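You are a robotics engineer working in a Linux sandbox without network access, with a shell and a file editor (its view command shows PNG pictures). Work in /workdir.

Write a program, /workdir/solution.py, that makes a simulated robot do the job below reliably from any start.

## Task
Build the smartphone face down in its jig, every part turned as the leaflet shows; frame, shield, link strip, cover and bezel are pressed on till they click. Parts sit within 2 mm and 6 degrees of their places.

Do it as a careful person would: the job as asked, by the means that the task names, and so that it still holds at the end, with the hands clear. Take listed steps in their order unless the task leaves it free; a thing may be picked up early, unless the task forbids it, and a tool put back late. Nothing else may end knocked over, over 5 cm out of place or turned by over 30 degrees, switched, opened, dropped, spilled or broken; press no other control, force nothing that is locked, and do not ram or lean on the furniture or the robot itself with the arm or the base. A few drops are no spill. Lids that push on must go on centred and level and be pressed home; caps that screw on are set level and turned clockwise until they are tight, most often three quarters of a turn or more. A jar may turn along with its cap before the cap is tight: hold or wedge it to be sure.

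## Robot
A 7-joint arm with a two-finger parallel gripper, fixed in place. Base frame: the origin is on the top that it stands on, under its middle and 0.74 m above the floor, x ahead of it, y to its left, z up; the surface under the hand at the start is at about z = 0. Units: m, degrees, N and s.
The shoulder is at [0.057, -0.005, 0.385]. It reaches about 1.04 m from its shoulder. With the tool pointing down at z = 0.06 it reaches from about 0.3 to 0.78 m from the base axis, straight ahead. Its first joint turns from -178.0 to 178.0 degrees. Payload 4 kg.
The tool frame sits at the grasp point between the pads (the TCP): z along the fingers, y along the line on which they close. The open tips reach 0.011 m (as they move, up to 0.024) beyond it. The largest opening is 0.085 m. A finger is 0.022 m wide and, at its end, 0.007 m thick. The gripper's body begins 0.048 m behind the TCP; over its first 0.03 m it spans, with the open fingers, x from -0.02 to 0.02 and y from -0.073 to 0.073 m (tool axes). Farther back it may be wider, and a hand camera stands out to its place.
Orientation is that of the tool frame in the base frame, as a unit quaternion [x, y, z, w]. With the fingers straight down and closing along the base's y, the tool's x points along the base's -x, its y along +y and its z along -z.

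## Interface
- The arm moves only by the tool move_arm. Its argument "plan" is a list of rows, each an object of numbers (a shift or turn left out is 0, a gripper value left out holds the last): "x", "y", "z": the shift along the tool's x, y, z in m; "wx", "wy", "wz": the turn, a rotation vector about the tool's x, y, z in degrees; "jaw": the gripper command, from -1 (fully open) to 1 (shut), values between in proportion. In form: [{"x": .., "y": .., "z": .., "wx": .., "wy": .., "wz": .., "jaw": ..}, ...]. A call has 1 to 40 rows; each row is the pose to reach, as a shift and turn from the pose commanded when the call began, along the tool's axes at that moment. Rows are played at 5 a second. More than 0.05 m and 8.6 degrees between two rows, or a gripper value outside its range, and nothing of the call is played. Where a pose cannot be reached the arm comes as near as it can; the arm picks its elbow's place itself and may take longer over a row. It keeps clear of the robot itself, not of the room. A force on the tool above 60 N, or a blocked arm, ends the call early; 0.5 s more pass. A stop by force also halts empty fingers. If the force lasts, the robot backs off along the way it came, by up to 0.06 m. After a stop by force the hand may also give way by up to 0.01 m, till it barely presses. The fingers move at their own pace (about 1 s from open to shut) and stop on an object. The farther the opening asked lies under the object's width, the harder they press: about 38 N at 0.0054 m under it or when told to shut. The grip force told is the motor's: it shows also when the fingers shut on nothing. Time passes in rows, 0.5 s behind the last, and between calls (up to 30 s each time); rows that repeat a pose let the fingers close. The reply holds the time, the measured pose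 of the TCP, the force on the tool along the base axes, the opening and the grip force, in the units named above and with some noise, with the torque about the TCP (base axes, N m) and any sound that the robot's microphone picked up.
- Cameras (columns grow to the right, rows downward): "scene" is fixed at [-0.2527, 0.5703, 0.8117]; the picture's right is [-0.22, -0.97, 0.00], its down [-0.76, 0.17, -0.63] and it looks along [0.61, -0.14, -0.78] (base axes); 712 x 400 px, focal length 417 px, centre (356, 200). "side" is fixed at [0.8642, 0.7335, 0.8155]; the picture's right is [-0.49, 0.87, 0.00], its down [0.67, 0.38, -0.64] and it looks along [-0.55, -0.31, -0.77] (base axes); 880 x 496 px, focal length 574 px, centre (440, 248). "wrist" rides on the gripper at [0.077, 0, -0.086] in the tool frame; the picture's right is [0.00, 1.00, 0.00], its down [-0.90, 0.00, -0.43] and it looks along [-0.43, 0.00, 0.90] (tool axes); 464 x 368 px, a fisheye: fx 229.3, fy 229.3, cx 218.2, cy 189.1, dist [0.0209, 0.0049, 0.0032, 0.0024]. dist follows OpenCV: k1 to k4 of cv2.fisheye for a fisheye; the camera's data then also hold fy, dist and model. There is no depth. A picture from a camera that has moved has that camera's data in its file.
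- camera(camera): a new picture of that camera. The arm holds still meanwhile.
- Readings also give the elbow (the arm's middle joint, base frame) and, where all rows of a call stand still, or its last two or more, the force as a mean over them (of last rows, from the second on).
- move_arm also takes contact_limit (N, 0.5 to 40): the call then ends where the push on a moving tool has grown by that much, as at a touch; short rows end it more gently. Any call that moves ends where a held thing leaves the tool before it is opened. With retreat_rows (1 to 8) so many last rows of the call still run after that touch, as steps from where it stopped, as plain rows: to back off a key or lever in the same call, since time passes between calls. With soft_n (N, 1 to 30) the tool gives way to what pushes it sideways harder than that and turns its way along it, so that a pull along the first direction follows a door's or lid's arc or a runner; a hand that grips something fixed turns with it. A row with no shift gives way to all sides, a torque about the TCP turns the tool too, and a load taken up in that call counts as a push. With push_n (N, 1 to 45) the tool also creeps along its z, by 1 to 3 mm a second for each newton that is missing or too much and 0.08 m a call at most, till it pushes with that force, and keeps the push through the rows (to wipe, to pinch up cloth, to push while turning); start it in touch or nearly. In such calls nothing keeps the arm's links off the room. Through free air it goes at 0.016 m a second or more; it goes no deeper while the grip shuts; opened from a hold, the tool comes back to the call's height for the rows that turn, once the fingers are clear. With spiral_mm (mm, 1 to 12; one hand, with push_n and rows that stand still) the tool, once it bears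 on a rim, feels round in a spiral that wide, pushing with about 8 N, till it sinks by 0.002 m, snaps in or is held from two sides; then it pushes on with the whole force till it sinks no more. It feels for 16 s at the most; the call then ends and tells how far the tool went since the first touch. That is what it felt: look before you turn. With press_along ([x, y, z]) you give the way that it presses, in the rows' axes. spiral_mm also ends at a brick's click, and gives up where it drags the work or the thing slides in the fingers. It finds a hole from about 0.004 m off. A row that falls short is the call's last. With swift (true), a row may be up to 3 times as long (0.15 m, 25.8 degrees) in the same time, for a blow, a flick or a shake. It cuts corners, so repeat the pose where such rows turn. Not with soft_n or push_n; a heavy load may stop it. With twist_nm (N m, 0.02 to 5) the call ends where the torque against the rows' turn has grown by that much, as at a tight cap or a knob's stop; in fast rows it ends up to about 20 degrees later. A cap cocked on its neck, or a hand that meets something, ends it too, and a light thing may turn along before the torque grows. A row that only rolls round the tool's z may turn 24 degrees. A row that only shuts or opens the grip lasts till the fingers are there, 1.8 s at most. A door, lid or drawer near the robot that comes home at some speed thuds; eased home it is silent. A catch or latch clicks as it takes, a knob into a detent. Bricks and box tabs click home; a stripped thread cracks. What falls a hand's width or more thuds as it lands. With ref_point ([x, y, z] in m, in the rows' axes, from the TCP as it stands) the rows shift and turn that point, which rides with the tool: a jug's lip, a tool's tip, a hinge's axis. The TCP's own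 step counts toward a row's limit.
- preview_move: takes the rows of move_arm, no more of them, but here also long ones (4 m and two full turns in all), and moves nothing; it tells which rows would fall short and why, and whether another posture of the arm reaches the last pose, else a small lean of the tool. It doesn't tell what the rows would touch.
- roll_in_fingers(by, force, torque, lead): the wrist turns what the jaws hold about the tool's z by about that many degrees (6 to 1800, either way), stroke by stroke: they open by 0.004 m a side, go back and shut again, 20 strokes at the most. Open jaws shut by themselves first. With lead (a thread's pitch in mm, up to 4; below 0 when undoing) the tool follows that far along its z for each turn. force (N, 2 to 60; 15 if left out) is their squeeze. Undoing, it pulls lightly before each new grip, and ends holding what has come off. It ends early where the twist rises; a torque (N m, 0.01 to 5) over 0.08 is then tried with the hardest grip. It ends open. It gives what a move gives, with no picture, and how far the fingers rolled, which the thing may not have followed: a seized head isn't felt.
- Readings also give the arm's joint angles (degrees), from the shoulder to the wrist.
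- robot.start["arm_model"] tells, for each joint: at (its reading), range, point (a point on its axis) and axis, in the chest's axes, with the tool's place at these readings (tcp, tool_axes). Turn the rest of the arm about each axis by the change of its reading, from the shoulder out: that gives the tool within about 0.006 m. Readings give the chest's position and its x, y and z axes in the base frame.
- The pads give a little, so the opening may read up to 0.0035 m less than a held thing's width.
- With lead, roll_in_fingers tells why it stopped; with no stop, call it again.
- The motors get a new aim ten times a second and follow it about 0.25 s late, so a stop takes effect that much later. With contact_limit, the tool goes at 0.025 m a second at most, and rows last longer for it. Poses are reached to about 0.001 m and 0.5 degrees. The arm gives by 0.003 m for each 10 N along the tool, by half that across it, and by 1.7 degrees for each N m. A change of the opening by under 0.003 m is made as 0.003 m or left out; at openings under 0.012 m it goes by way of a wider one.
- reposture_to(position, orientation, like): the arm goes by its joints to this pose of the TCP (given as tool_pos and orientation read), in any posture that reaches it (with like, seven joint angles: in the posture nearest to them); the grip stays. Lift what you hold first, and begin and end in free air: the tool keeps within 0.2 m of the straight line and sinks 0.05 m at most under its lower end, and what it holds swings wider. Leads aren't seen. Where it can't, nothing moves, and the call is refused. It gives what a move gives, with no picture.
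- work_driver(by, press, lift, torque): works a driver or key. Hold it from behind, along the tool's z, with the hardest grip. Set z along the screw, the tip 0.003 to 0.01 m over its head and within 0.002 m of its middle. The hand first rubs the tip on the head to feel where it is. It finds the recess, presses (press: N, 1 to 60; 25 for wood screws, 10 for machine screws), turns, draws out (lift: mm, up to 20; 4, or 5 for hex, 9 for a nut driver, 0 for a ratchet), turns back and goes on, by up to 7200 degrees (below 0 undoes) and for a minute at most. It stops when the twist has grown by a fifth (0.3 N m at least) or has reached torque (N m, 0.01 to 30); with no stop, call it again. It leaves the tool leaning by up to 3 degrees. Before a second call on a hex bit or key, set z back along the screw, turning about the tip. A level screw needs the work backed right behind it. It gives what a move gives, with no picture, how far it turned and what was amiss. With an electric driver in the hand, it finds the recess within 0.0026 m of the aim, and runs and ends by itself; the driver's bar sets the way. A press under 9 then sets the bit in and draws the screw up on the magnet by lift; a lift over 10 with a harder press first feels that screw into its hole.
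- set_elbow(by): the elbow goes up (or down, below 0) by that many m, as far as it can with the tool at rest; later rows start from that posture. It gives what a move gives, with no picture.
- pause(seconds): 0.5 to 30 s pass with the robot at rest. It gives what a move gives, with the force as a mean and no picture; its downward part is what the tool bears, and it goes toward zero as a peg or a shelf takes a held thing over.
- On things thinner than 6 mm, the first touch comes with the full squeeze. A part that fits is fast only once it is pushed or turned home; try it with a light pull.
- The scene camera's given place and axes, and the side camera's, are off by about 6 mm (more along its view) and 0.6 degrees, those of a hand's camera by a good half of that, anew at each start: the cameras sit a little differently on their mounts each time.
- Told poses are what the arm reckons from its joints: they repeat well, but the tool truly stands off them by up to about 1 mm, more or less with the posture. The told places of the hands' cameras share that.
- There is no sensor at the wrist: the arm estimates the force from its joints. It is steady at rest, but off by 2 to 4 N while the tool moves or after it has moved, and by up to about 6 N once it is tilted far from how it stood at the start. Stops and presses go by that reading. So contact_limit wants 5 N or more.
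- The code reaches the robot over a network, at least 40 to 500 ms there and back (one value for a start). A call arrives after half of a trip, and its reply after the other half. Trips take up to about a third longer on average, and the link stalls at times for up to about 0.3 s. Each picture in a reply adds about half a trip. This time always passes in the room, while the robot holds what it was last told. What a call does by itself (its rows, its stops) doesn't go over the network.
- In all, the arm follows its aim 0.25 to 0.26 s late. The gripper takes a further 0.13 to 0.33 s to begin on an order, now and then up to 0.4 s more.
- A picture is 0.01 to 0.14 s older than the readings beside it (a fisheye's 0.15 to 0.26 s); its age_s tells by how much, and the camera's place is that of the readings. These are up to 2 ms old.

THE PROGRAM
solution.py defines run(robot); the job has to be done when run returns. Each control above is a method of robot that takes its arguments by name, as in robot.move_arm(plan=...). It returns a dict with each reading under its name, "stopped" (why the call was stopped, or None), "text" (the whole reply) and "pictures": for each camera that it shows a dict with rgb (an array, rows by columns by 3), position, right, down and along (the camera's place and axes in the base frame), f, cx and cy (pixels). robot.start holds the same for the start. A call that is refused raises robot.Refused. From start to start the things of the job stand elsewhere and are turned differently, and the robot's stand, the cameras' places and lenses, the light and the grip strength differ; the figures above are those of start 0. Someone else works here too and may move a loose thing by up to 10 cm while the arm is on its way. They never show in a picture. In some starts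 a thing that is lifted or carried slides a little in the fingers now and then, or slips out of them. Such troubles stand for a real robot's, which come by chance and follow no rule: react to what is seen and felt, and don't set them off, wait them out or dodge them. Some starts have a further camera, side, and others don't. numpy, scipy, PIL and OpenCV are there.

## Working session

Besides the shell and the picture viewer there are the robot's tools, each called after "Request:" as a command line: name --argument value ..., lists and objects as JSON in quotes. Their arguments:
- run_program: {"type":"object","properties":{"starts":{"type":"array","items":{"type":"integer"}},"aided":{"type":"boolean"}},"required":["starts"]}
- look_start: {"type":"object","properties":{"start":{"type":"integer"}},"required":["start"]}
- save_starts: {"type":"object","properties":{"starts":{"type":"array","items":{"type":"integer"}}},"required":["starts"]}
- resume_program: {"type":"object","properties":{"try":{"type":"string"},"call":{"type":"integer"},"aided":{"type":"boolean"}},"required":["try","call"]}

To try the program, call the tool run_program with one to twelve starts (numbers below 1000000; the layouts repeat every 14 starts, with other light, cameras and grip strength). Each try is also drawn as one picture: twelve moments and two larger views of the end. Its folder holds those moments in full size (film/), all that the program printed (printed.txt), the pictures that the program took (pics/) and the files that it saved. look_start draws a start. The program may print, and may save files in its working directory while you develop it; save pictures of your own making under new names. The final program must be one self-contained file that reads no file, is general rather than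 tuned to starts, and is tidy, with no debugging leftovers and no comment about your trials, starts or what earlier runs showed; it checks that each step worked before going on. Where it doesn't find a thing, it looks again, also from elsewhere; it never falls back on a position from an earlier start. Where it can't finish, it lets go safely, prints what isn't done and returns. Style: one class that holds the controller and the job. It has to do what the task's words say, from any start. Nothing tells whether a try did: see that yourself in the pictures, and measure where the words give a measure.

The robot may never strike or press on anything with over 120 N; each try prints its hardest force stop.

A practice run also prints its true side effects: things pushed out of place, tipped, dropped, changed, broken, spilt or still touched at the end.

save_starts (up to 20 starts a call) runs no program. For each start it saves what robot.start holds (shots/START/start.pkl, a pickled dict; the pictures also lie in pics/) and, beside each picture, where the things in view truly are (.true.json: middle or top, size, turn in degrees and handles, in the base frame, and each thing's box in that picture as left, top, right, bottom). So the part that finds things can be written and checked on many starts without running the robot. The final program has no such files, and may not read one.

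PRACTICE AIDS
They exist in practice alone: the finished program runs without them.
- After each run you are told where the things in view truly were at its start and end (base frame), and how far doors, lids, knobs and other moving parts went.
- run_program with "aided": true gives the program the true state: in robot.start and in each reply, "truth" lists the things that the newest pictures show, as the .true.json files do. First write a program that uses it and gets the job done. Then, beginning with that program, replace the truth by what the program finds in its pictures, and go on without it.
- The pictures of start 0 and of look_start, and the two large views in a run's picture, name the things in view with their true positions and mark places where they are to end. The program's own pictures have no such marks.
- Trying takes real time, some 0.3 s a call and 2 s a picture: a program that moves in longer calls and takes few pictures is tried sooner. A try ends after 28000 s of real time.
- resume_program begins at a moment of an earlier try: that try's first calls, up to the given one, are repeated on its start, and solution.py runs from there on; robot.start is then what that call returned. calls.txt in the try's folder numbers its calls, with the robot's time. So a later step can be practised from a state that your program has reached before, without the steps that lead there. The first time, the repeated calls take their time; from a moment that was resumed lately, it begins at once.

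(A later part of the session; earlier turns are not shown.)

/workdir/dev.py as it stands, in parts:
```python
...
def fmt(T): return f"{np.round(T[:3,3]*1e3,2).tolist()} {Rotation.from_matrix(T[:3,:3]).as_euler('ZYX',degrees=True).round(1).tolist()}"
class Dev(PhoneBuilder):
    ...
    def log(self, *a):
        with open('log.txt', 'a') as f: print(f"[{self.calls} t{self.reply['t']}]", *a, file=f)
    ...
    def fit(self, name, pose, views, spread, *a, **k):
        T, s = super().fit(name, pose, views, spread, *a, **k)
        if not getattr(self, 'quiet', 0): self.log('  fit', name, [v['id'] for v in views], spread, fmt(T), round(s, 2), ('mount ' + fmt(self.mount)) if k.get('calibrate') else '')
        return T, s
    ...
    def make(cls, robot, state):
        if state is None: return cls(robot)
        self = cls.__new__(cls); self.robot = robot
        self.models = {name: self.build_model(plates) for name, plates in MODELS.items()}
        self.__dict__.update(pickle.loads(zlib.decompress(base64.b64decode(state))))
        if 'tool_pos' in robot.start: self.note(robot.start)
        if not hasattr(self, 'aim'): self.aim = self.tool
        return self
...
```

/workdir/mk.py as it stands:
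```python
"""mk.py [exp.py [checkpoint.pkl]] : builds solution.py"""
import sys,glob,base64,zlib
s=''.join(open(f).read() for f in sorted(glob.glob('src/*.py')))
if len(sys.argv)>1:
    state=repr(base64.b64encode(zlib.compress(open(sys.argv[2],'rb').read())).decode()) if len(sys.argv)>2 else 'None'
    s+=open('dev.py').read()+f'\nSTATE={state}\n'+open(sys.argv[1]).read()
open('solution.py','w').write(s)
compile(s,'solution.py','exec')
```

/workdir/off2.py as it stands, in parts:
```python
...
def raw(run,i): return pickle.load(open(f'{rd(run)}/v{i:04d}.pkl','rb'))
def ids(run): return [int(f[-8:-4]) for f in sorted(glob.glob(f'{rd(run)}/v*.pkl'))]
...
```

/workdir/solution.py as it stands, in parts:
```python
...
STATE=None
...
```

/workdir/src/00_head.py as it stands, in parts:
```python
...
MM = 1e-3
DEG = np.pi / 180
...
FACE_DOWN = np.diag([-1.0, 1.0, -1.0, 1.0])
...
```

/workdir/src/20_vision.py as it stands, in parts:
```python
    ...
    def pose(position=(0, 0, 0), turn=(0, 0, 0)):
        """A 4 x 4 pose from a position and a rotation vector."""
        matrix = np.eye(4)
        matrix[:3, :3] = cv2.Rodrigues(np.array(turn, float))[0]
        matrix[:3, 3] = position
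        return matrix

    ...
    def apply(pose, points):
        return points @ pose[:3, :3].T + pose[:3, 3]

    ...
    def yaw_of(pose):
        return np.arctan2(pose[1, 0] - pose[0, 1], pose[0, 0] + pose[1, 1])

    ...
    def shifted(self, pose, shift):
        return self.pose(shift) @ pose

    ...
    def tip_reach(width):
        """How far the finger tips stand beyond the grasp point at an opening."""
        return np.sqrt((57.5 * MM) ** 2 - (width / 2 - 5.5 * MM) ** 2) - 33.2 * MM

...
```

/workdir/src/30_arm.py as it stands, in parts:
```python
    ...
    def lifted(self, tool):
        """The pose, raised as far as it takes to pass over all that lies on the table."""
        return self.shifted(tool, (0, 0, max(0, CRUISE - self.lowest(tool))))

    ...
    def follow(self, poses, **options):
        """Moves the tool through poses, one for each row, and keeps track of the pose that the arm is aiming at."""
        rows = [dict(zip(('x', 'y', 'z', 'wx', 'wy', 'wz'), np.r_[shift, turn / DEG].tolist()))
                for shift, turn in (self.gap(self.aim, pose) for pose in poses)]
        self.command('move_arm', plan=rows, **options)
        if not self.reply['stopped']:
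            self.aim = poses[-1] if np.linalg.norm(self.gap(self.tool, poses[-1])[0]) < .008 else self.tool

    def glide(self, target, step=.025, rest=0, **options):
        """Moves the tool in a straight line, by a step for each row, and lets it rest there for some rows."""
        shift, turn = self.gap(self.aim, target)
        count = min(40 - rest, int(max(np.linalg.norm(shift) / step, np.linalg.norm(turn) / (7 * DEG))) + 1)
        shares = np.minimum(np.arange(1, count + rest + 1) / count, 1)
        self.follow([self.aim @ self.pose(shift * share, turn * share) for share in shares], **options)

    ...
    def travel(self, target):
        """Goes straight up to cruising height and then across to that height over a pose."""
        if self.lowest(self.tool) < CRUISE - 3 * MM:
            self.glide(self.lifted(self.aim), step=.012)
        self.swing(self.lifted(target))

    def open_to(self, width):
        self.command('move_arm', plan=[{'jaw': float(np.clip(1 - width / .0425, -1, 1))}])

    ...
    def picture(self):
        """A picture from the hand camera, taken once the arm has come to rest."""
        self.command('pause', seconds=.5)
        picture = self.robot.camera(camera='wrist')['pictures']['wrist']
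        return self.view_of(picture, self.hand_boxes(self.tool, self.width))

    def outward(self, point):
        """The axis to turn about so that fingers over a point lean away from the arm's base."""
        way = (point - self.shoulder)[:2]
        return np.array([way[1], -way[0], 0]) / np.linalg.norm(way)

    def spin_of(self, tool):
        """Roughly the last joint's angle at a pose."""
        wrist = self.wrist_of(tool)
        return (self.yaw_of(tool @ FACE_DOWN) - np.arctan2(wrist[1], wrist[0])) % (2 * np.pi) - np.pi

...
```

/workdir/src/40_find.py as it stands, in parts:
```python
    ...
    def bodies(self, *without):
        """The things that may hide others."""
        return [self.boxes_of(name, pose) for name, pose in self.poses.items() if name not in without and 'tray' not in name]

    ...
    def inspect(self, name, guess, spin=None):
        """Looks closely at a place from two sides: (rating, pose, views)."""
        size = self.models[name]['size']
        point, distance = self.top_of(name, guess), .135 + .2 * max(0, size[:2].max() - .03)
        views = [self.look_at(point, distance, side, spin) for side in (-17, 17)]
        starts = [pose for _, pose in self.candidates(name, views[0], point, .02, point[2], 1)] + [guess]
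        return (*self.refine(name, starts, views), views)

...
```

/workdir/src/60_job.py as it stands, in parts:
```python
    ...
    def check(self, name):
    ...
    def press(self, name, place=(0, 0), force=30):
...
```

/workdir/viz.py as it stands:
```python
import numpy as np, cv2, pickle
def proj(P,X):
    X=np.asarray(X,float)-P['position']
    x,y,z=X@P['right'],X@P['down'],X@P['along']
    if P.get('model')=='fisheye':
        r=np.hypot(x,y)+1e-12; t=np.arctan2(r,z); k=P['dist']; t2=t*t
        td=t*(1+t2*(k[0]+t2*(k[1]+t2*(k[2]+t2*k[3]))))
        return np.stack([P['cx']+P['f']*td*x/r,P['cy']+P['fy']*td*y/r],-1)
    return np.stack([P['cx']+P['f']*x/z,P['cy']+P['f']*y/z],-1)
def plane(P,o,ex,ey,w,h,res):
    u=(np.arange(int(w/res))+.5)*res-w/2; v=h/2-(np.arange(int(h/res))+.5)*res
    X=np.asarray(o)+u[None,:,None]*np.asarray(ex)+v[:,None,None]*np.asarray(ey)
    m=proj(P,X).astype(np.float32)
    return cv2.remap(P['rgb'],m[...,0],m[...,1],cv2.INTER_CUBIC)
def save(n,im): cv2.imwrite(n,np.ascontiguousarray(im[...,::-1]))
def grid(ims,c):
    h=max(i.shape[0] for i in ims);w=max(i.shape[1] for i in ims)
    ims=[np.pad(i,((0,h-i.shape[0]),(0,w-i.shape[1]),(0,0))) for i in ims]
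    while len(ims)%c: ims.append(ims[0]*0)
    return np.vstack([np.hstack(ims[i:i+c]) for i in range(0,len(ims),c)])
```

```bash
cd /workdir; python3 truth.py; cat shots/0/pics/000_scene.true.json | head -c 2500
```

```text
--- 0 ['large tray']
leafl(0.384,0.065,133) y-166 t0 r0.33 a11 | large(0.576,0.348,6) y-176 t0 r0.62 a34 | displ(0.196,0.511,7) y-97 t10 r0.53 a75 | frame(0.586,0.417,14) y108 t2 r0.67 a38 | cover(0.668,0.354,9) y-176 t0 r0.70 a30 | batte(0.395,0.505,2) y-87 t0 r0.61 a56 | shiel(0.032,0.313,12) y180 t0 r0.31 a95 | bezel(0.180,0.389,13) y180 t0 r0.41 a73 | link (-0.008,0.403,12) y180 t0 r0.41 a100 | main (0.105,0.313,14) y180 t0 r0.32 a82 | 
--- 1 ['small tray']
jig(0.440,0.305,13) y180 t0 r0.49 a39 | small(0.200,0.325,7) y-180 t0 r0.35 a67 | displ(0.569,0.312,13) y28 t0 r0.60 a32 | frame(0.754,0.400,16) y-25 t0 r0.80 a30 | cover(0.779,0.384,9) y-177 t0 r0.82 a28 | batte(0.116,0.445,10) y-111 t13 r0.45 a83 | shiel(0.132,0.263,12) y-180 t0 r0.27 a75 | bezel(0.280,0.339,13) y-180 t0 r0.40 a57 | link (0.092,0.353,12) y-180 t0 r0.35 a85 | main (0.205,0.263,14) y-180 t0 r0.30 a61 | 
--- 2 ['small tray']
jig(0.562,-0.131,13) y135 t0 r0.52 a-15 | small(0.400,0.058,7) y140 t0 r0.34 a10 | displ(0.704,-0.203,13) y104 t0 r0.68 a-17 | frame(0.823,-0.282,15) y149 t2 r0.81 a-20 | cover(0.856,-0.340,9) y149 t0 r0.87 a-23 | batte(0.438,0.217,2) y-156 t0 r0.44 a30 | shiel(0.427,-0.025,12) y-165 t0 r0.37 a-4 | bezel(0.470,0.018,13) y140 t0 r0.41 a3 | link (0.334,0.148,12) y140 t0 r0.31 a28 | main (0.364,0.007,14) y140 t0 r0.30 a1 | 
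--- 3 []
jig(0.491,-0.131,13) y135 t0 r0.45 a-17 | leafl(0.264,-0.288,133) y126 t0 r0.35 a-55 | displ(0.680,-0.176,13) y-79 t0 r0.64 a-16 | frame(0.762,-0.300,16) y130 t3 r0.76 a-23 | cover(0.775,-0.335,9) y148 t0 r0.79 a-25 | batte(0.558,0.059,2) y177 t0 r0.50 a7 | shiel(0.345,-0.033,10) y-148 t23 r0.29 a-7 | bezel(0.402,0.007,13) y135 t0 r0.34 a1 | link (0.279,0.149,12) y135 t0 r0.26 a34 | main (0.296,0.006,14) y135 t0 r0.24 a1 | 
--- 4 []
jig(0.562,-0.131,13) y135 t0 r0.52 a-15 | leafl(0.332,-0.275,133) y143 t0 r0.39 a-45 | displ(0.765,-0.184,9) y-54 t6 r0.73 a-15 | frame(0.726,-0.366,13) y101 t0 r0.76 a-29 | cover(0.809,-0.419,9) y134 t0 r0.86 a-29 | batte(0.579,0.072,8) y-175 t9 r0.52 a8 | shiel(0.315,0.057,12) y135 t0 r0.26 a13 | bezel(0.473,0.006,13) y135 t0 r0.41 a1 | link (0.350,0.149,12) y135 t0 r0.33 a27 | main (0.366,0.006,14) y135 t0 r0.31 a1 | 
--- 5 ['small tray']
jig(0.562,-0.131,13) y135 t0 r0.52 a-15 | small(0.405,0.058,7) y137 t0 r0.35 a10 | displ(0.869,-0.302,15) y-179 t0 r0.86 a-20 | frame(0.728,-0.204,13) y-57 t0 r0.70 a-17 | cover(0.853,-0.300,9) y156 t0 r0.85 a-21 | batte(0.395,0.232,10) y-79 t12 r0.41 a35 | shiel(0.312,0.059,12) y137 t0 r0.26 a13 | bezel(0.473,0.014,13) y137 t0 r0.41 a2 | link (0.344,0.152,12) y137 t0 r0.32 a28 | main (0.366,0.009,14) y137 t0 r0.31 a2 | 
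--- 6 []
jig(0.390,0.305,13) y180 t0 r0.45 a43 | leafl(0.391,0.018,133) y166 t0 r0.33 a3 | displ(0.451,0.460,8) y61 t6 r0.60 a50 | frame(0.599,0.303,13) y90 t0 r0.62 a29 | cover(0.726,0.336,9) y-178 t0 r0.75 a27 | batte(0.347,0.451,2) y58 t0 r0.53 a58 | shiel(0.203,0.269,9) y140 t19 r0.30 a62 | bezel(0.221,0.337,13) y178 t0 r0.37 a64 | link (0.034,0.357,12) y178 t0 r0.36 a94 | main (0.144,0.264,14) y178 t0 r0.28 a72 | 
--- 7 ['small tray']
jig(0.390,0.305,13) y180 t0 r0.45 a43 | small(0.150,0.325,7) y180 t0 r0.34 a75 | displ(0.582,0.227,13) y97 t0 r0.57 a24 | frame(0.669,0.373,14) y-56 t2 r0.71 a31 | cover(0.762,0.343,9) y-172 t0 r0.78 a26 | batte(-0.017,0.316,10) y154 t12 r0.33 a104 | shiel(0.082,0.263,12) y180 t0 r0.26 a85 | bezel(0.230,0.339,13) y180 t0 r0.38 a63 | link (0.042,0.353,12) y180 t0 r0.35 a93 | main (0.155,0.263,14) y180 t0 r0.28 a70 | 
--- 8 ['small tray']
small(0.336,0.194,7) y135 t0 r0.34 a35 | displ(0.681,0.004,11) y-42 t9 r0.62 a0 | frame(0.764,-0.132,15) y-40 t3 r0.72 a-11 | cover(0.762,-0.197,9) y140 t0 r0.73 a-16 | batte(0.512,-0.136,9) y44 t15 r0.47 a-17 | shiel(0.345,0.113,9) y38 t21 r0.31 a22 | bezel(0.402,0.148,13) y135 t0 r0.37 a23 | link (0.279,0.291,12) y135 t0 r0.36 a53 | main (0.296,0.147,14) y135 t0 r0.28 a32 | 
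--- 9 ['large tray']
jig(0.421,-0.060,13) y135 t0 r0.37 a-9 | large(0.625,-0.224,6) y140 t0 r0.61 a-22 | displ(0.756,-0.290,13) y27 t5 r0.75 a-23 | frame(0.553,-0.247,13) y-122 t0 r0.55 a-27 | cover(0.696,-0.283,9) y140 t0 r0.70 a-24 | batte(0.445,0.138,2) y139 t0 r0.41 a20 | shiel(0.286,0.046,10) y119 t29 r0.23 a12 | bezel(0.332,0.077,13) y135 t0 r0.28 a16 | link (0.209,0.220,12) y135 t0 r0.27 a56 | main (0.225,0.076,14) y135 t0 r0.18 a25 | 
--- 10 []
jig(0.491,-0.060,13) y135 t0 r0.44 a-8 | leafl(0.293,-0.248,133) y125 t0 r0.34 a-47 | displ(0.639,-0.136,13) y143 t0 r0.59 a-13 | frame(0.736,-0.198,15) y-114 t2 r0.70 a-16 | cover(0.787,-0.246,9) y143 t0 r0.77 a-19 | batte(0.431,0.043,11) y23 t8 r0.37 a7 | shiel(0.245,0.143,12) y134 t0 r0.23 a38 | bezel(0.402,0.089,13) y134 t0 r0.35 a15 | link (0.282,0.234,12) y134 t0 r0.32 a47 | main (0.295,0.091,14) y134 t0 r0.25 a21 | 
--- 11 ['small tray']
jig(0.491,-0.060,13) y135 t0 r0.44 a-8 | small(0.329,0.144,7) y131 t0 r0.31 a28 | displ(0.556,-0.193,13) y-11 t0 r0.53 a-21 | frame(0.723,-0.198,15) y-45 t2 r0.69 a-17 | cover(0.782,-0.229,9) y148 t0 r0.76 a-18 | batte(0.596,-0.094,13) y124 t0 r0.54 a-10 | shiel(0.392,0.123,9) y34 t26 r0.35 a20 | bezel(0.400,0.100,13) y128 t27 r0.35 a16 | link (0.280,0.244,12) y131 t0 r0.33 a48 | main (0.286,0.100,14) y131 t0 r0.25 a24 | 
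--- 12 ['small tray']
jig(0.490,0.305,13) y180 t0 r0.53 a35 | small(0.241,0.324,7) y178 t0 r0.37 a61 | displ(0.629,0.308,13) y178 t0 r0.65 a28 | frame(0.727,0.363,13) y129 t0 r0.76 a29 | cover(0.814,0.299,9) y177 t0 r0.81 a22 | batte(0.579,0.466,2) y-73 t0 r0.70 a42 | shiel(0.171,0.264,12) y178 t0 r0.29 a67 | bezel(0.322,0.336,13) y178 t0 r0.43 a52 | link (0.134,0.356,12) y178 t0 r0.36 a78 | main (0.244,0.262,14) y178 t0 r0.32 a55 | 
--- 13 []
jig(0.440,0.305,13) y180 t0 r0.49 a39 | leafl(0.469,0.026,133) y-174 t0 r0.41 a4 | displ(0.603,0.403,12) y17 t9 r0.68 a37 | frame(0.749,0.286,15) y155 t2 r0.75 a23 | cover(0.799,0.321,9) y-174 t0 r0.81 a23 | batte(-0.026,0.356,2) y132 t0 r0.37 a104 | shiel(0.123,0.282,10) y-52 t28 r0.29 a77 | bezel(0.263,0.344,13) y-180 t0 r0.40 a59 | link (0.075,0.357,12) y-180 t0 r0.36 a88 | main (0.188,0.268,14) y-180 t0 r0.30 a64 | 
{"time_s": 0.0, "things": [{"name": "display panel", "centre": [0.196, 0.511, 0.007], "size": [0.06, 0.126, 0.003], "yaw": -97.0, "tilt": 10, "foot_top_z": [0.0, 0.015], "box": [325, 241, 356, 296]}, {"name": "black loudspeaker", "centre": [0.11, 0.375, 0.014], "size": [0.015, 0.015, 0.006], "yaw": 180.0, "tilt": 0, "foot_top_z": [0.011, 0.017], "box": [407, 284, 416, 293]}, {"name": "blue charging board", "centre": [0.056, 0.375, 0.013], "size": [0.02, 0.015, 0.005], "yaw": 180.0, "tilt": 0, "foot_top_z": [0.011, 0.016], "box": [414, 307, 424, 318]}, {"name": "vibration motor", "centre": [0.06, 0.437, 0.014], "size": [0.013, 0.015, 0.006], "yaw": 180.0, "tilt": 0, "foot_top_z": [0.011, 0.017], "box": [384, 313, 394, 321]}, {"name": "green main board", "centre": [0.105, 0.313, 0.014], "size": [0.052, 0.026, 0.006], "yaw": 180.0, "tilt": 0, "foot_top_z": [0.011, 0.017], "box": [430, 273, 450, 298]}, {"name": "white earpiece",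 "centre": [0.208, 0.437, 0.014], "size": [0.021, 0.015, 0.006], "yaw": 180.0, "tilt": 0, "foot_top_z": [0.011, 0.017], "box": [367, 250, 376, 260]}, {"name": "gold camera", "centre": [0.158, 0.437, 0.014], "size": [0.013, 0.015, 0.007], "yaw": 180.0, "tilt": 0, "foot_top_z": [0.011, 0.018], "box": [373, 271, 381, 279]}, {"name": "silver camera", "centre": [0.11, 0.437, 0.015], "size": [0.015, 0.015, 0.007], "yaw": 180.0, "tilt": 0, "foot_top_z": [0.011, 0.018], "box": [378, 291, 387, 299]}, {"name": "flat phone battery", "centre": [0.395, 0.505, 0.002], "size": [0.052, 0.055, 0.005], "yaw": -87.0, "tilt": 0, "foot_top_z": [0.0, 0.005], "box": [314, 189, 339, 211]}, {"name": "phone frame", "centre": [0.586, 0.417, 0.014], "size": [0.06, 0.126, 0.005], "yaw": 108.0, "tilt": 2, "foot_top_z": [0.01, 0.019], "box": [326, 123, 366, 158]}, {"name": "copper shield", "centre": [0.032, 0.313, 0.012], "size": [0.019, 0.02, 0.003], "yaw": 180.0, "tilt": 0, "foot_top_z": [0.011, 0.014], "box": [446, 312, 458, 323]}, {"name": "orange link strip", "centre": [-0.008, 0.403, 0.012], "size": [0.012, 0.074, 0.002], "yaw": 180.0, "tilt": 0, "foot_top_z": [0.011, 0.013], "box": [396, 339, 435, 354]}, {"name": "teal phone cover", "centre": [0.668, 0.354, 0.009], "size": [0.06, 0.126, 0.011], "yaw": -176.0, "tilt": 0, "foot_top_z": [0.004, 0.015], "box": [338, 108, 384, 130]}, {"name": "camera bezel", "centre": [0.18, 0.389, 0.013], "size": [0.03, 0.014, 0.004], "yaw": 180.0, "tilt": 0, "foot_top_z": [0.011, 0.015], "box": [391, 255, 400, 269]}, {"name": "sm
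```

```bash
cd /workdir; ls runs/015_start9/film; python3 - <<'E'
from off2 import *
print([i for i in ids((15,9)) if 520<i<600])
E
grep -n "^5[4-7][0-9] " runs/015_start9/trace.txt | cut -c1-220
```

```text
00_0s.png
01_36s.png
02_71s.png
03_118s.png
04_179s.png
05_260s.png
06_373s.png
07_518s.png
08_712s.png
09_835s.png
10_974s.png
11_1086s.png
[522, 525, 529, 532, 537, 545, 548, 552, 559, 562, 571, 574, 578, 581, 585, 595, 598]
428:540 883.8 move_arm 1 {} [211.5, 224.4, 35.4] [-134.9, -10.2, -0.0] w 0.0099 6.9 F [0.77, -0.59, -0.62] q [53.2, 50.2, -1.0, 129.5, -4.0, 10.4, -4.8] None []
429:541 884.9 move_arm 3 {} [211.2, 223.8, 42.9] [-134.9, -10.2, -0.0] w 0.0099 6.4 F [0.9, -2.0, -2.9] q [53.2, 48.8, -1.0, 129.8, -4.0, 11.5, -4.8] None []
430:542 886.3 move_arm 4 {} [211.2, 223.4, 74.1] [-134.9, -10.2, -0.0] w 0.0099 6.4 F [0.8, -1.2, -2.6] q [53.4, 43.3, -0.7, 130.3, -3.8, 16.5, -5.1] None []
431:543 889.6 reposture_to 0 {} [433.5, -45.8, 74.1] [-134.9, -10.0, 0.2] w 0.0099 6.6 F [-0.8, 0.1, -1.7] q [-0.5, 46.4, 1.0, 113.9, 14.6, 27.3, 33.0] None []
432:544 890.7 pause 0 {'seconds': 0.5} [433.4, -45.3, 74.0] [-134.9, -10.0, 0.2] w 0.0099 6.6 F [-0.56, -0.23, -1.53] q [-0.4, 46.4, 1.0, 113.9, 14.6, 27.3, 32.9] None []
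433:546 891.8 move_arm 2 {} [434.0, -46.7, 59.9] [-134.9, -10.1, 0.1] w 0.0099 6.8 F [-1.3, -1.3, -1.1] q [-0.3, 48.4, 1.4, 113.6, 14.8, 25.5, 32.6] None []
434:547 892.8 pause 0 {'seconds': 0.5} [434.1, -46.6, 60.3] [-134.9, -10.0, 0.2] w 0.0099 7.2 F [-1.4, -1.26, -1.02] q [-0.3, 48.4, 1.4, 113.7, 14.8, 25.5, 32.6] None []
435:549 894.3 move_arm 4 {} [434.0, -46.6, 59.2] [-134.9, -10.0, 0.2] w 0.0099 6.5 F [-1.74, -1.42, -1.72] q [-0.3, 48.5, 1.4, 113.7, 14.8, 25.4, 32.6] None []
436:550 896.5 move_arm 8 {'contact_limit': 6} [434.1, -46.5, 56.1] [-134.9, -10.0, 0.2] w 0.0099 7.3 F [-0.91, -0.41, -1.23] q [-0.2, 49.0, 1.5, 113.6, 14.9, 25.0, 32.5] None []
437:551 897.5 pause 0 {'seconds': 0.5} [434.1, -46.5, 56.1] [-134.9, -10.0, 0.2] w 0.0099 6.8 F [-0.84, -0.41, -1.27] q [-0.2, 49.0, 1.5, 113.6, 14.9, 25.0, 32.5] None []
438:553 898.5 move_arm 1 {} [434.1, -46.5, 56.1] [-134.9, -10.0, 0.2] w 0.0135 0.2 F [-0.82, -0.5, -1.42] q [-0.2, 49.0, 1.5, 113.6, 14.9, 25.0, 32.5] None []
439:554 899.7 move_arm 3 {} [433.7, -46.8, 63.5] [-134.9, -10.0, 0.2] w 0.0135 0.2 F [-0.4, 0.2, -1.7] q [-0.4, 47.9, 1.3, 113.8, 14.8, 25.8, 32.7] None []
440:555 900.5 move_arm 1 {} [433.2, -46.4, 73.4] [-134.9, -10.0, 0.2] w 0.0135 0.1 F [0.7, -2.0, -3.3] q [-0.6, 46.5, 0.9, 113.9, 14.7, 27.2, 32.9] None []
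441:556 902.4 move_arm 1 {} [433.6, -46.9, 73.9] [-134.9, -10.0, 0.2] w 0.0852 0.1 F [0.18, -1.67, -1.59] q [-0.7, 46.4, 0.9, 113.9, 14.7, 27.3, 33.0] None []
442:557 904.3 reposture_to 0 {} [378.3, -35.9, 68.6] [-150.0, -0.0, 0.1] w 0.0852 0.0 F [0.3, -1.5, -1.9] q [-6.8, 43.3, -0.3, 131.0, 3.7, 5.7, 32.8] None []
443:558 905.3 pause 0 {'seconds': 0.5} [378.6, -35.8, 68.8] [-150.0, 0.1, 0.3] w 0.0852 0.0 F [0.38, -1.55, -1.96] q [-6.7, 43.3, -0.3, 130.9, 3.7, 5.7, 32.8] None []
444:560 906.6 reposture_to 0 {} [407.9, -98.3, 68.8] [-160.0, 0.1, -0.1] w 0.0852 0.0 F [0.0, -0.5, -3.5] q [-16.9, 44.4, -1.0, 123.3, 2.9, 12.3, 33.3] None []
445:561 907.6 pause 0 {'seconds': 0.5} [407.3, -97.8, 69.2] [-160.0, 0.1, 0.1] w 0.0852 0.0 F [-1.89, -1.0, -2.93] q [-16.4, 44.3, -0.7, 123.5, 2.8, 12.1, 33.1] None []
446:563 910.0 move_arm 1 {} [407.3, -97.8, 69.1] [-160.0, 0.1, 0.1] w 0.0 26.3 F [-1.94, -1.01, -2.93] q [-16.4, 44.3, -0.7, 123.5, 2.8, 12.0, 33.1] None []
447:564 911.7 reposture_to 0 {} [430.2, -49.5, 72.2] [-134.6, 0.0, 0.3] w 0.0 26.5 F [-1.2, -1.9, -2.1] q [-8.2, 44.3, -0.6, 121.1, 2.3, 14.4, 51.0] None []
448:565 912.6 move_arm 2 {} [429.5, -49.8, 61.0] [-134.7, -0.0, 0.1] w 0.0 26.5 F [-0.1, -1.1, -0.7] q [-8.2, 46.0, -0.6, 121.2, 2.3, 12.7, 50.8] None []
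449:566 920.1 move_arm 34 {'contact_limit': 30} [431.0, -49.9, 55.9] [-134.7, 0.0, 0.3] w 0.0 23.4 F [-2.2, -0.8, 2.3] q [-8.2, 46.9, -0.6, 120.9, 2.6, 12.1, 50.6] stopped in row 34: the force on the tool changed by as m
450:567 921.2 move_arm 3 {} [429.9, -49.7, 70.5] [-134.7, 0.0, 0.3] w 0.0 25.9 F [-0.2, -1.1, -2.6] q [-8.4, 44.6, -0.8, 121.2, 2.6, 14.1, 50.6] None []
451:568 923.2 move_arm 1 {} [430.1, -49.7, 70.5] [-134.7, 0.0, 0.3] w 0.0849 0.1 F [-0.06, -0.99, -2.53] q [-8.4, 44.6, -0.8, 121.2, 2.6, 14.1, 50.6] None []
452:569 924.5 reposture_to 0 {} [376.9, -45.4, 68.9] [-140.1, 0.1, 0.0] w 0.0849 0.1 F [-0.2, 0.3, -1.0] q [-8.3, 43.3, 0.0, 131.1, 0.8, 5.5, 47.5] None []
453:570 925.5 pause 0 {'seconds': 0.5} [377.1, -45.3, 68.7] [-140.0, -0.0, 0.1] w 0.0849 0.1 F [-0.11, 0.29, -0.72] q [-8.3, 43.3, 0.0, 131.0, 0.8, 5.7, 47.5] None []
454:572 926.8 reposture_to 0 {} [415.8, -101.0, 69.3] [-150.1, 0.0, -0.0] w 0.0849 0.2 F [-0.5, -0.5, -2.8] q [-16.0, 44.6, 0.2, 121.7, -0.6, 13.7, 46.6] None []
455:573 927.9 pause 0 {'seconds': 0.5} [416.6, -101.5, 68.6] [-150.0, -0.0, 0.1] w 0.0849 0.1 F [-1.1, 0.15, -3.0] q [-15.9, 44.7, 0.2, 121.6, -0.6, 13.6, 46.6] None []
456:575 929.1 pause 0 {'seconds': 0.5} [416.6, -101.5, 68.7] [-150.0, -0.0, 0.1] w 0.0849 0.1 F [-1.06, 0.17, -2.98] q [-15.9, 44.7, 0.2, 121.6, -0.6, 13.6, 46.6] None []
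457:576 932.8 reposture_to 0 {} [641.8, -279.3, 67.3] [-130.3, 0.1, -0.3] w 0.0849 0.1 F [-0.4, -0.8, -0.6] q [-26.6, 66.6, -1.9, 57.4, 1.9, 56.3, 74.5] None []
458:577 933.8 pause 0 {'seconds': 0.5} [642.0, -279.2, 67.7] [-130.3, 0.1, -0.2] w 0.0849 0.1 F [-0.37, -0.77, -0.62] q [-26.6, 66.5, -1.9, 57.4, 1.9, 56.2, 74.5] None []
459:579 936.3 reposture_to 0 {} [699.1, -336.1, 68.2] [-139.8, -0.2, -0.2] w 0.0849 0.0 F [0.5, -1.4, -2.0] q [-27.8, 81.7, 0.2, 20.8, -0.1, 77.8, 68.1] None []
```

View /workdir/runs/015_start9/film.png

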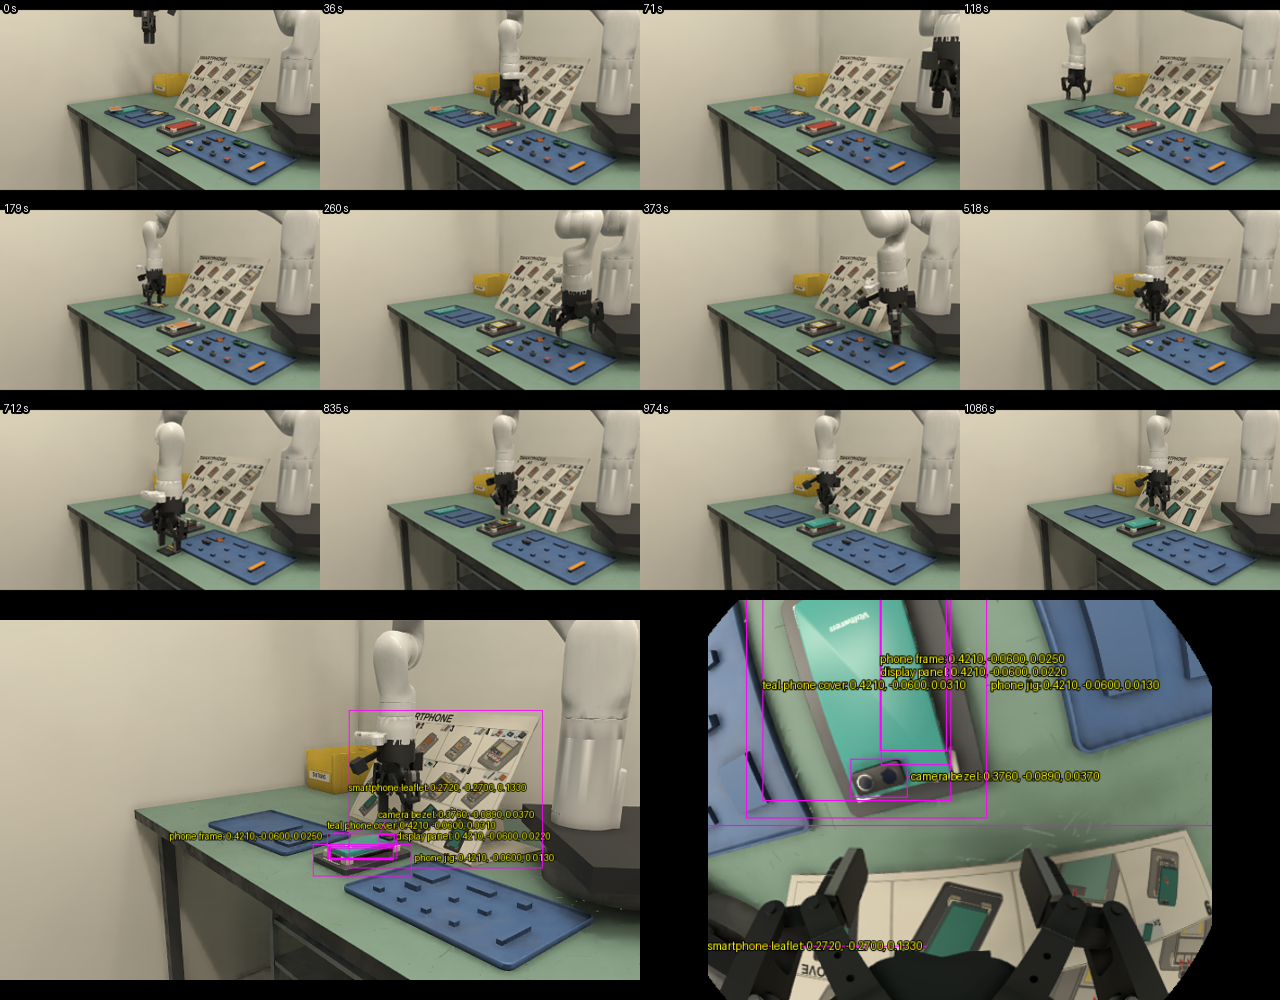

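```bash
cd /workdir; python3 - <<'E'
from off2 import *
ims=[]
for i in (559,562,571,574):
    im=raw((15,9),i)['picture']['rgb']
    ims.append(cv2.resize(im[20:270,90:370],None,fx=2.6,fy=2.6,interpolation=cv2.INTER_CUBIC))
save('tmp/a.png',grid(ims,2))
E
ls tmp | head -80; ls runs/005_start0 runs/006_start0 | head -40
```

```text
P.pkl
a.png
b.png
fr.pkl
l1.png
l2.png
m0.png
m1.png
o1
o2
stock0.pkl
stock10.pkl
stock11.pkl
stock13.pkl
stock2.pkl
stock5.pkl
stock7.pkl
stock9.pkl
runs/005_start0:
battery0.pkl
battery1.pkl
board0.pkl
board1.pkl
calls.txt
cover0.pkl
cover1.pkl
cover2.pkl
display0.pkl
display1.pkl
ear0.pkl
ear1.pkl
film
film.png
frame0.pkl
frame1.pkl
frame2.pkl
frame3.pkl
jig0.pkl
jig1.pkl
jig10.pkl
jig11.pkl
jig2.pkl
jig3.pkl
jig4.pkl
jig5.pkl
jig6.pkl
jig7.pkl
jig8.pkl
jig9.pkl
motor0.pkl
motor1.pkl
pics
printed.txt
shield0.pkl
shield1.pkl
silver0.pkl
silver1.pkl
solution.py
```

View /workdir/tmp/a.png

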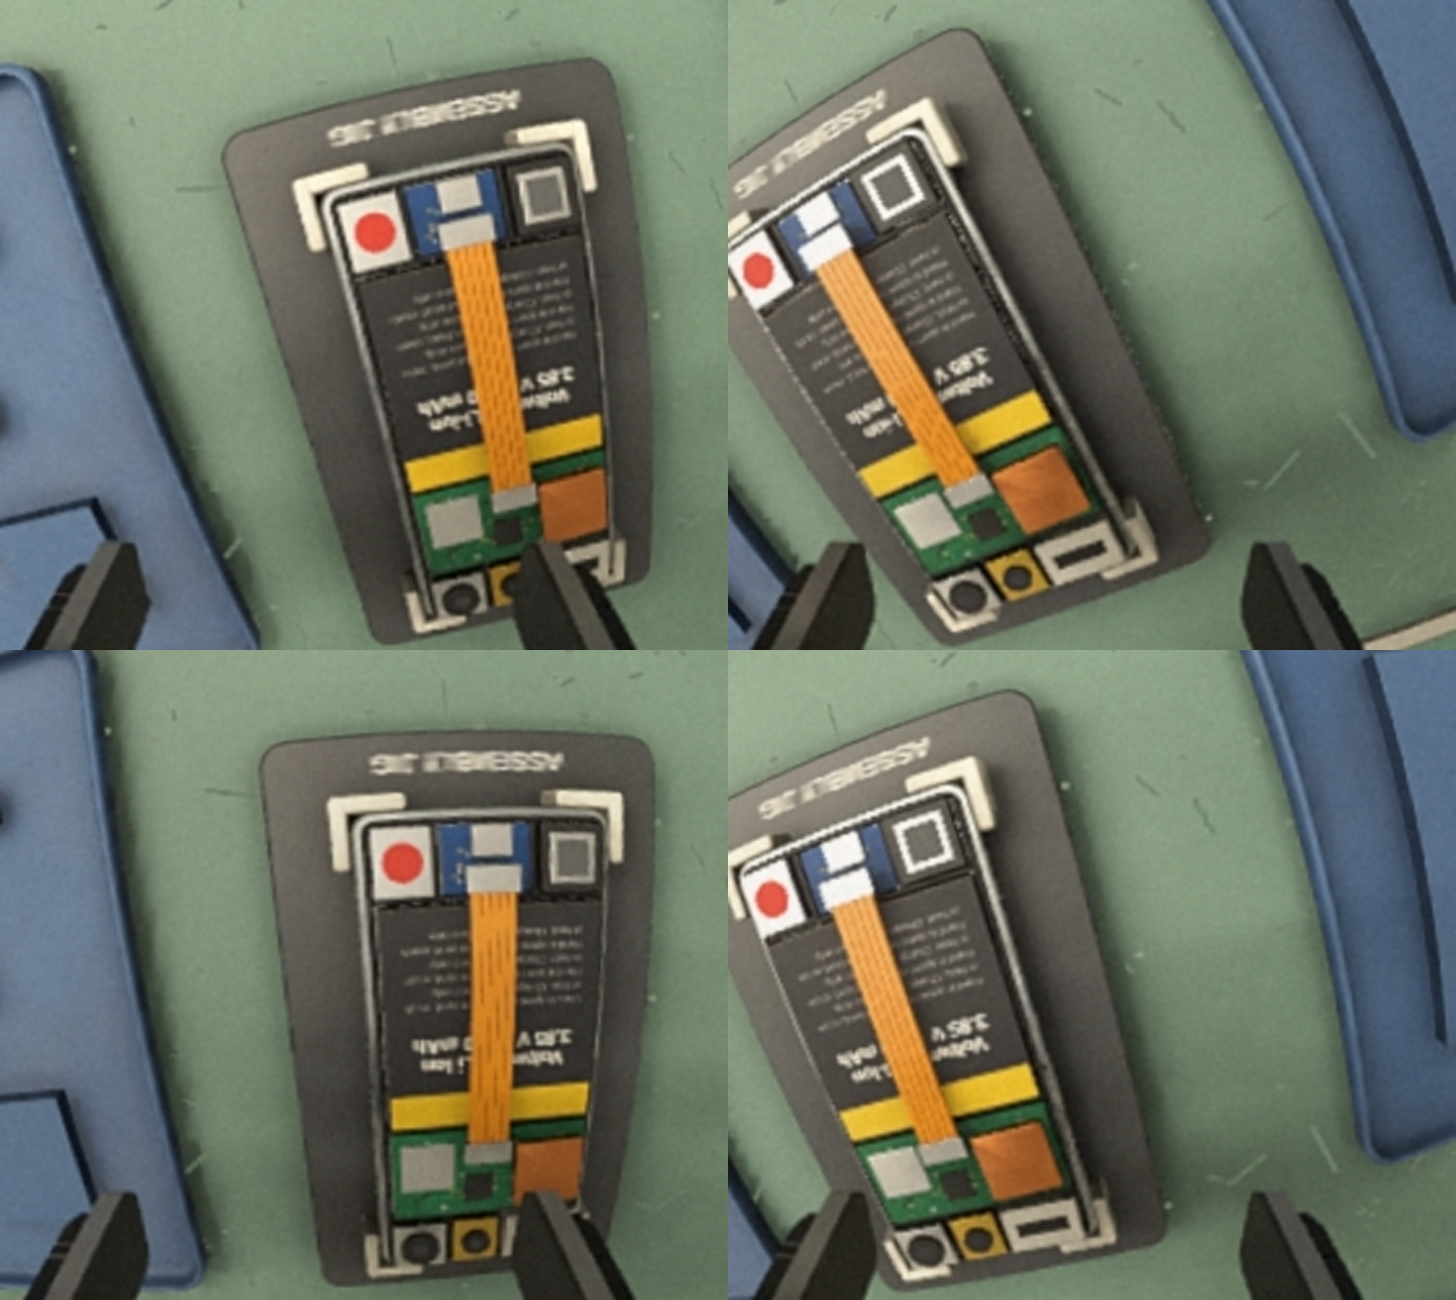

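View /workdir/tmp/l2.png

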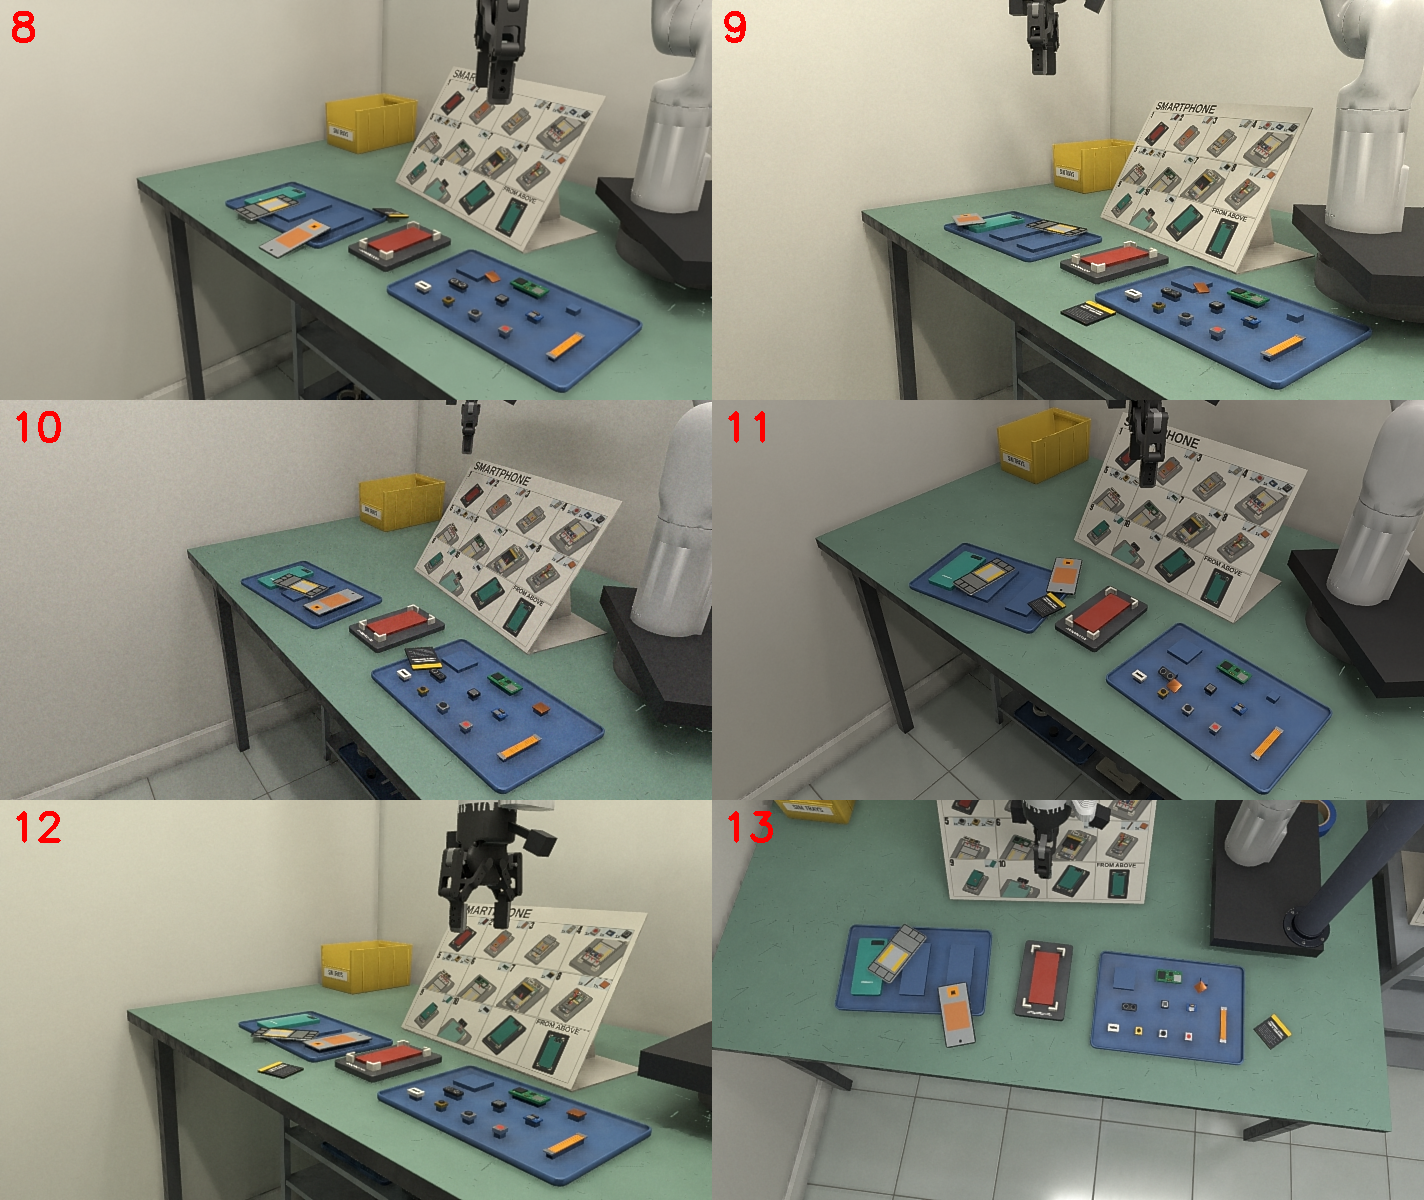

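View /workdir/tmp/l1.png

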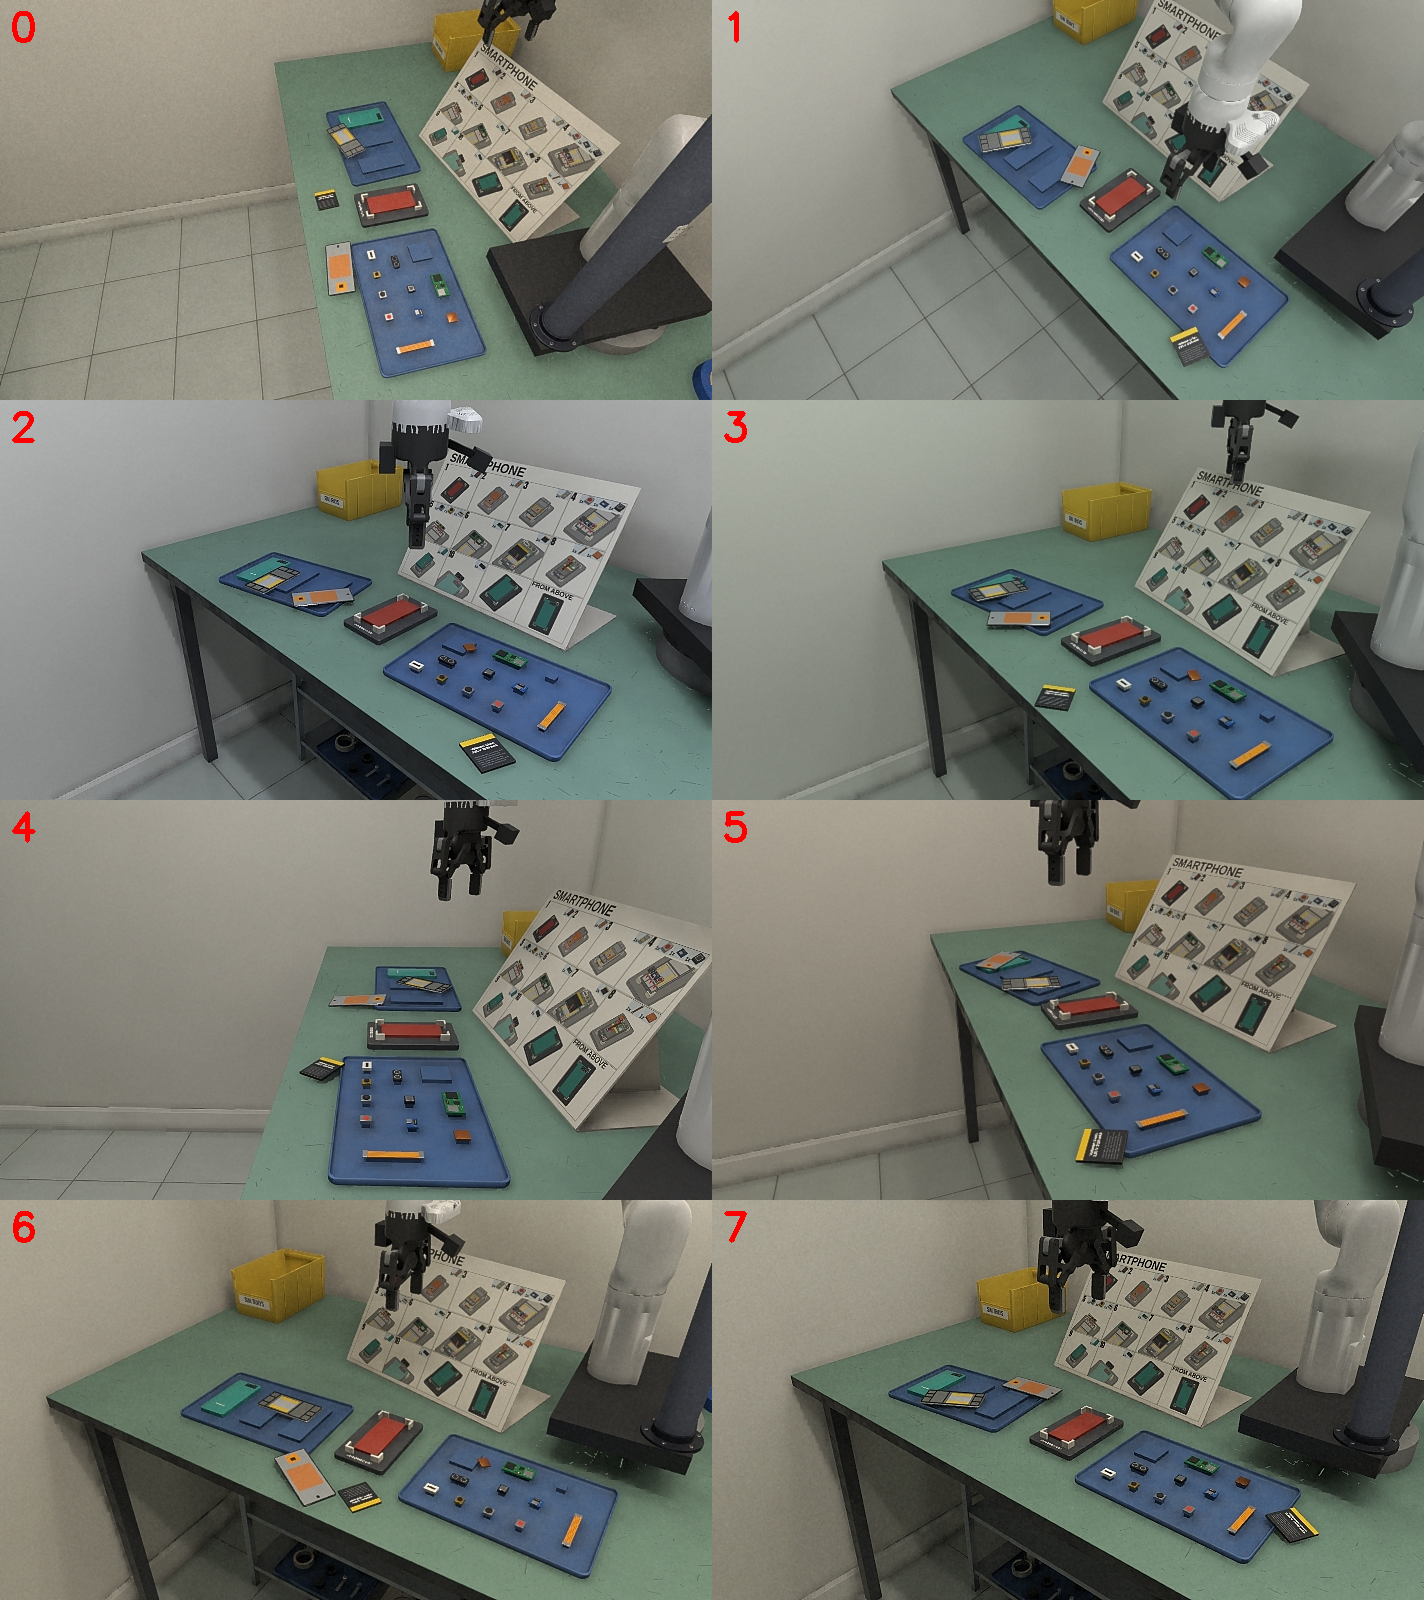

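```bash
cd /workdir; cat > e_x1.py <<'E'
def run(robot):
    b=Dev.make(robot,STATE)
    def look(name):
        r,b.poses[name],v=b.inspect(name,b.poses[name]); 
        T,s=b.fit('large tray',b.poses['large tray'],v,(15,15,.01,.01,.01,5),(9,6,4,3,2),b.bodies())
        b.log('SEEN',name,r,fmt(b.poses[name]),'tray',fmt(T),s)
    try:
        for y in (-.0341,.0341):
            b.press('link strip',(.001,y)); b.log('snaps',b.snaps)
        b.check('link strip')
        look('cover')
        for width,shift,turn,depth in ((.08,(.015,0,0),0,1),(.08,(0,0,0),15,1),(.08,(.015,0,0),0,3),(0,(-.015,0,0),0,1)):
            C=b.poses['cover']
            b.open_to(width)
            out=b.outward(C[:3,3])
            ax=C[:3,1]*np.sign(C[:3,1]@out)
            tool=b.pose(turn=ax*30*DEG)@b.pose(turn=(0,0,b.yaw_of(C)))@FACE_DOWN
            if abs(b.spin_of(tool))>1.6: tool=tool@b.pose(turn=(0,0,np.pi))
            tips=np.array([(x,0,b.tip_reach(width)) for x in (-.011,.011)])
            low=min(b.apply(tool,tips),key=lambda p:p[2])
            top=b.apply(C,np.array([0,-.005,.009]))
            tool=b.shifted(tool,top-low)
            b.travel(tool)
            b.glide(b.shifted(tool,(0,0,.005)),step=.008)
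            b.glide(b.shifted(tool,(0,0,-.008)),step=.6*MM,contact_limit=6)
            b.log('touch',fmt(b.tool@np.linalg.inv(tool)),(b.tool[:3,3]-tool[:3,3])*1e3,b.force)
            b.glide(b.shifted(b.aim,(0,0,-depth*MM)),rest=2)
            b.log('load',(b.tool[:3,3]-tool[:3,3])*1e3,b.force,b.width)
            A=b.aim
            move=lambda s: b.pose(top+s*C[:3,:3]@np.array(shift),(0,0,s*turn*DEG))@b.pose(-top)
            b.follow([move(s)@A for s in np.r_[np.linspace(.1,1,10),1,1]])
            b.log('moved',(b.tool[:3,3]-tool[:3,3])*1e3,b.force,b.width, 'expect',fmt(move(1)@C))
            b.picture()
            b.glide(b.lifted(b.aim),step=.008)
            b.open_to(.085)
            look('cover')
    except Exception: traceback.print_exc()
E
python3 mk.py e_x1.py runs/015_start6/ck_0586_link_strip.pkl
```

```text
(no output)
```

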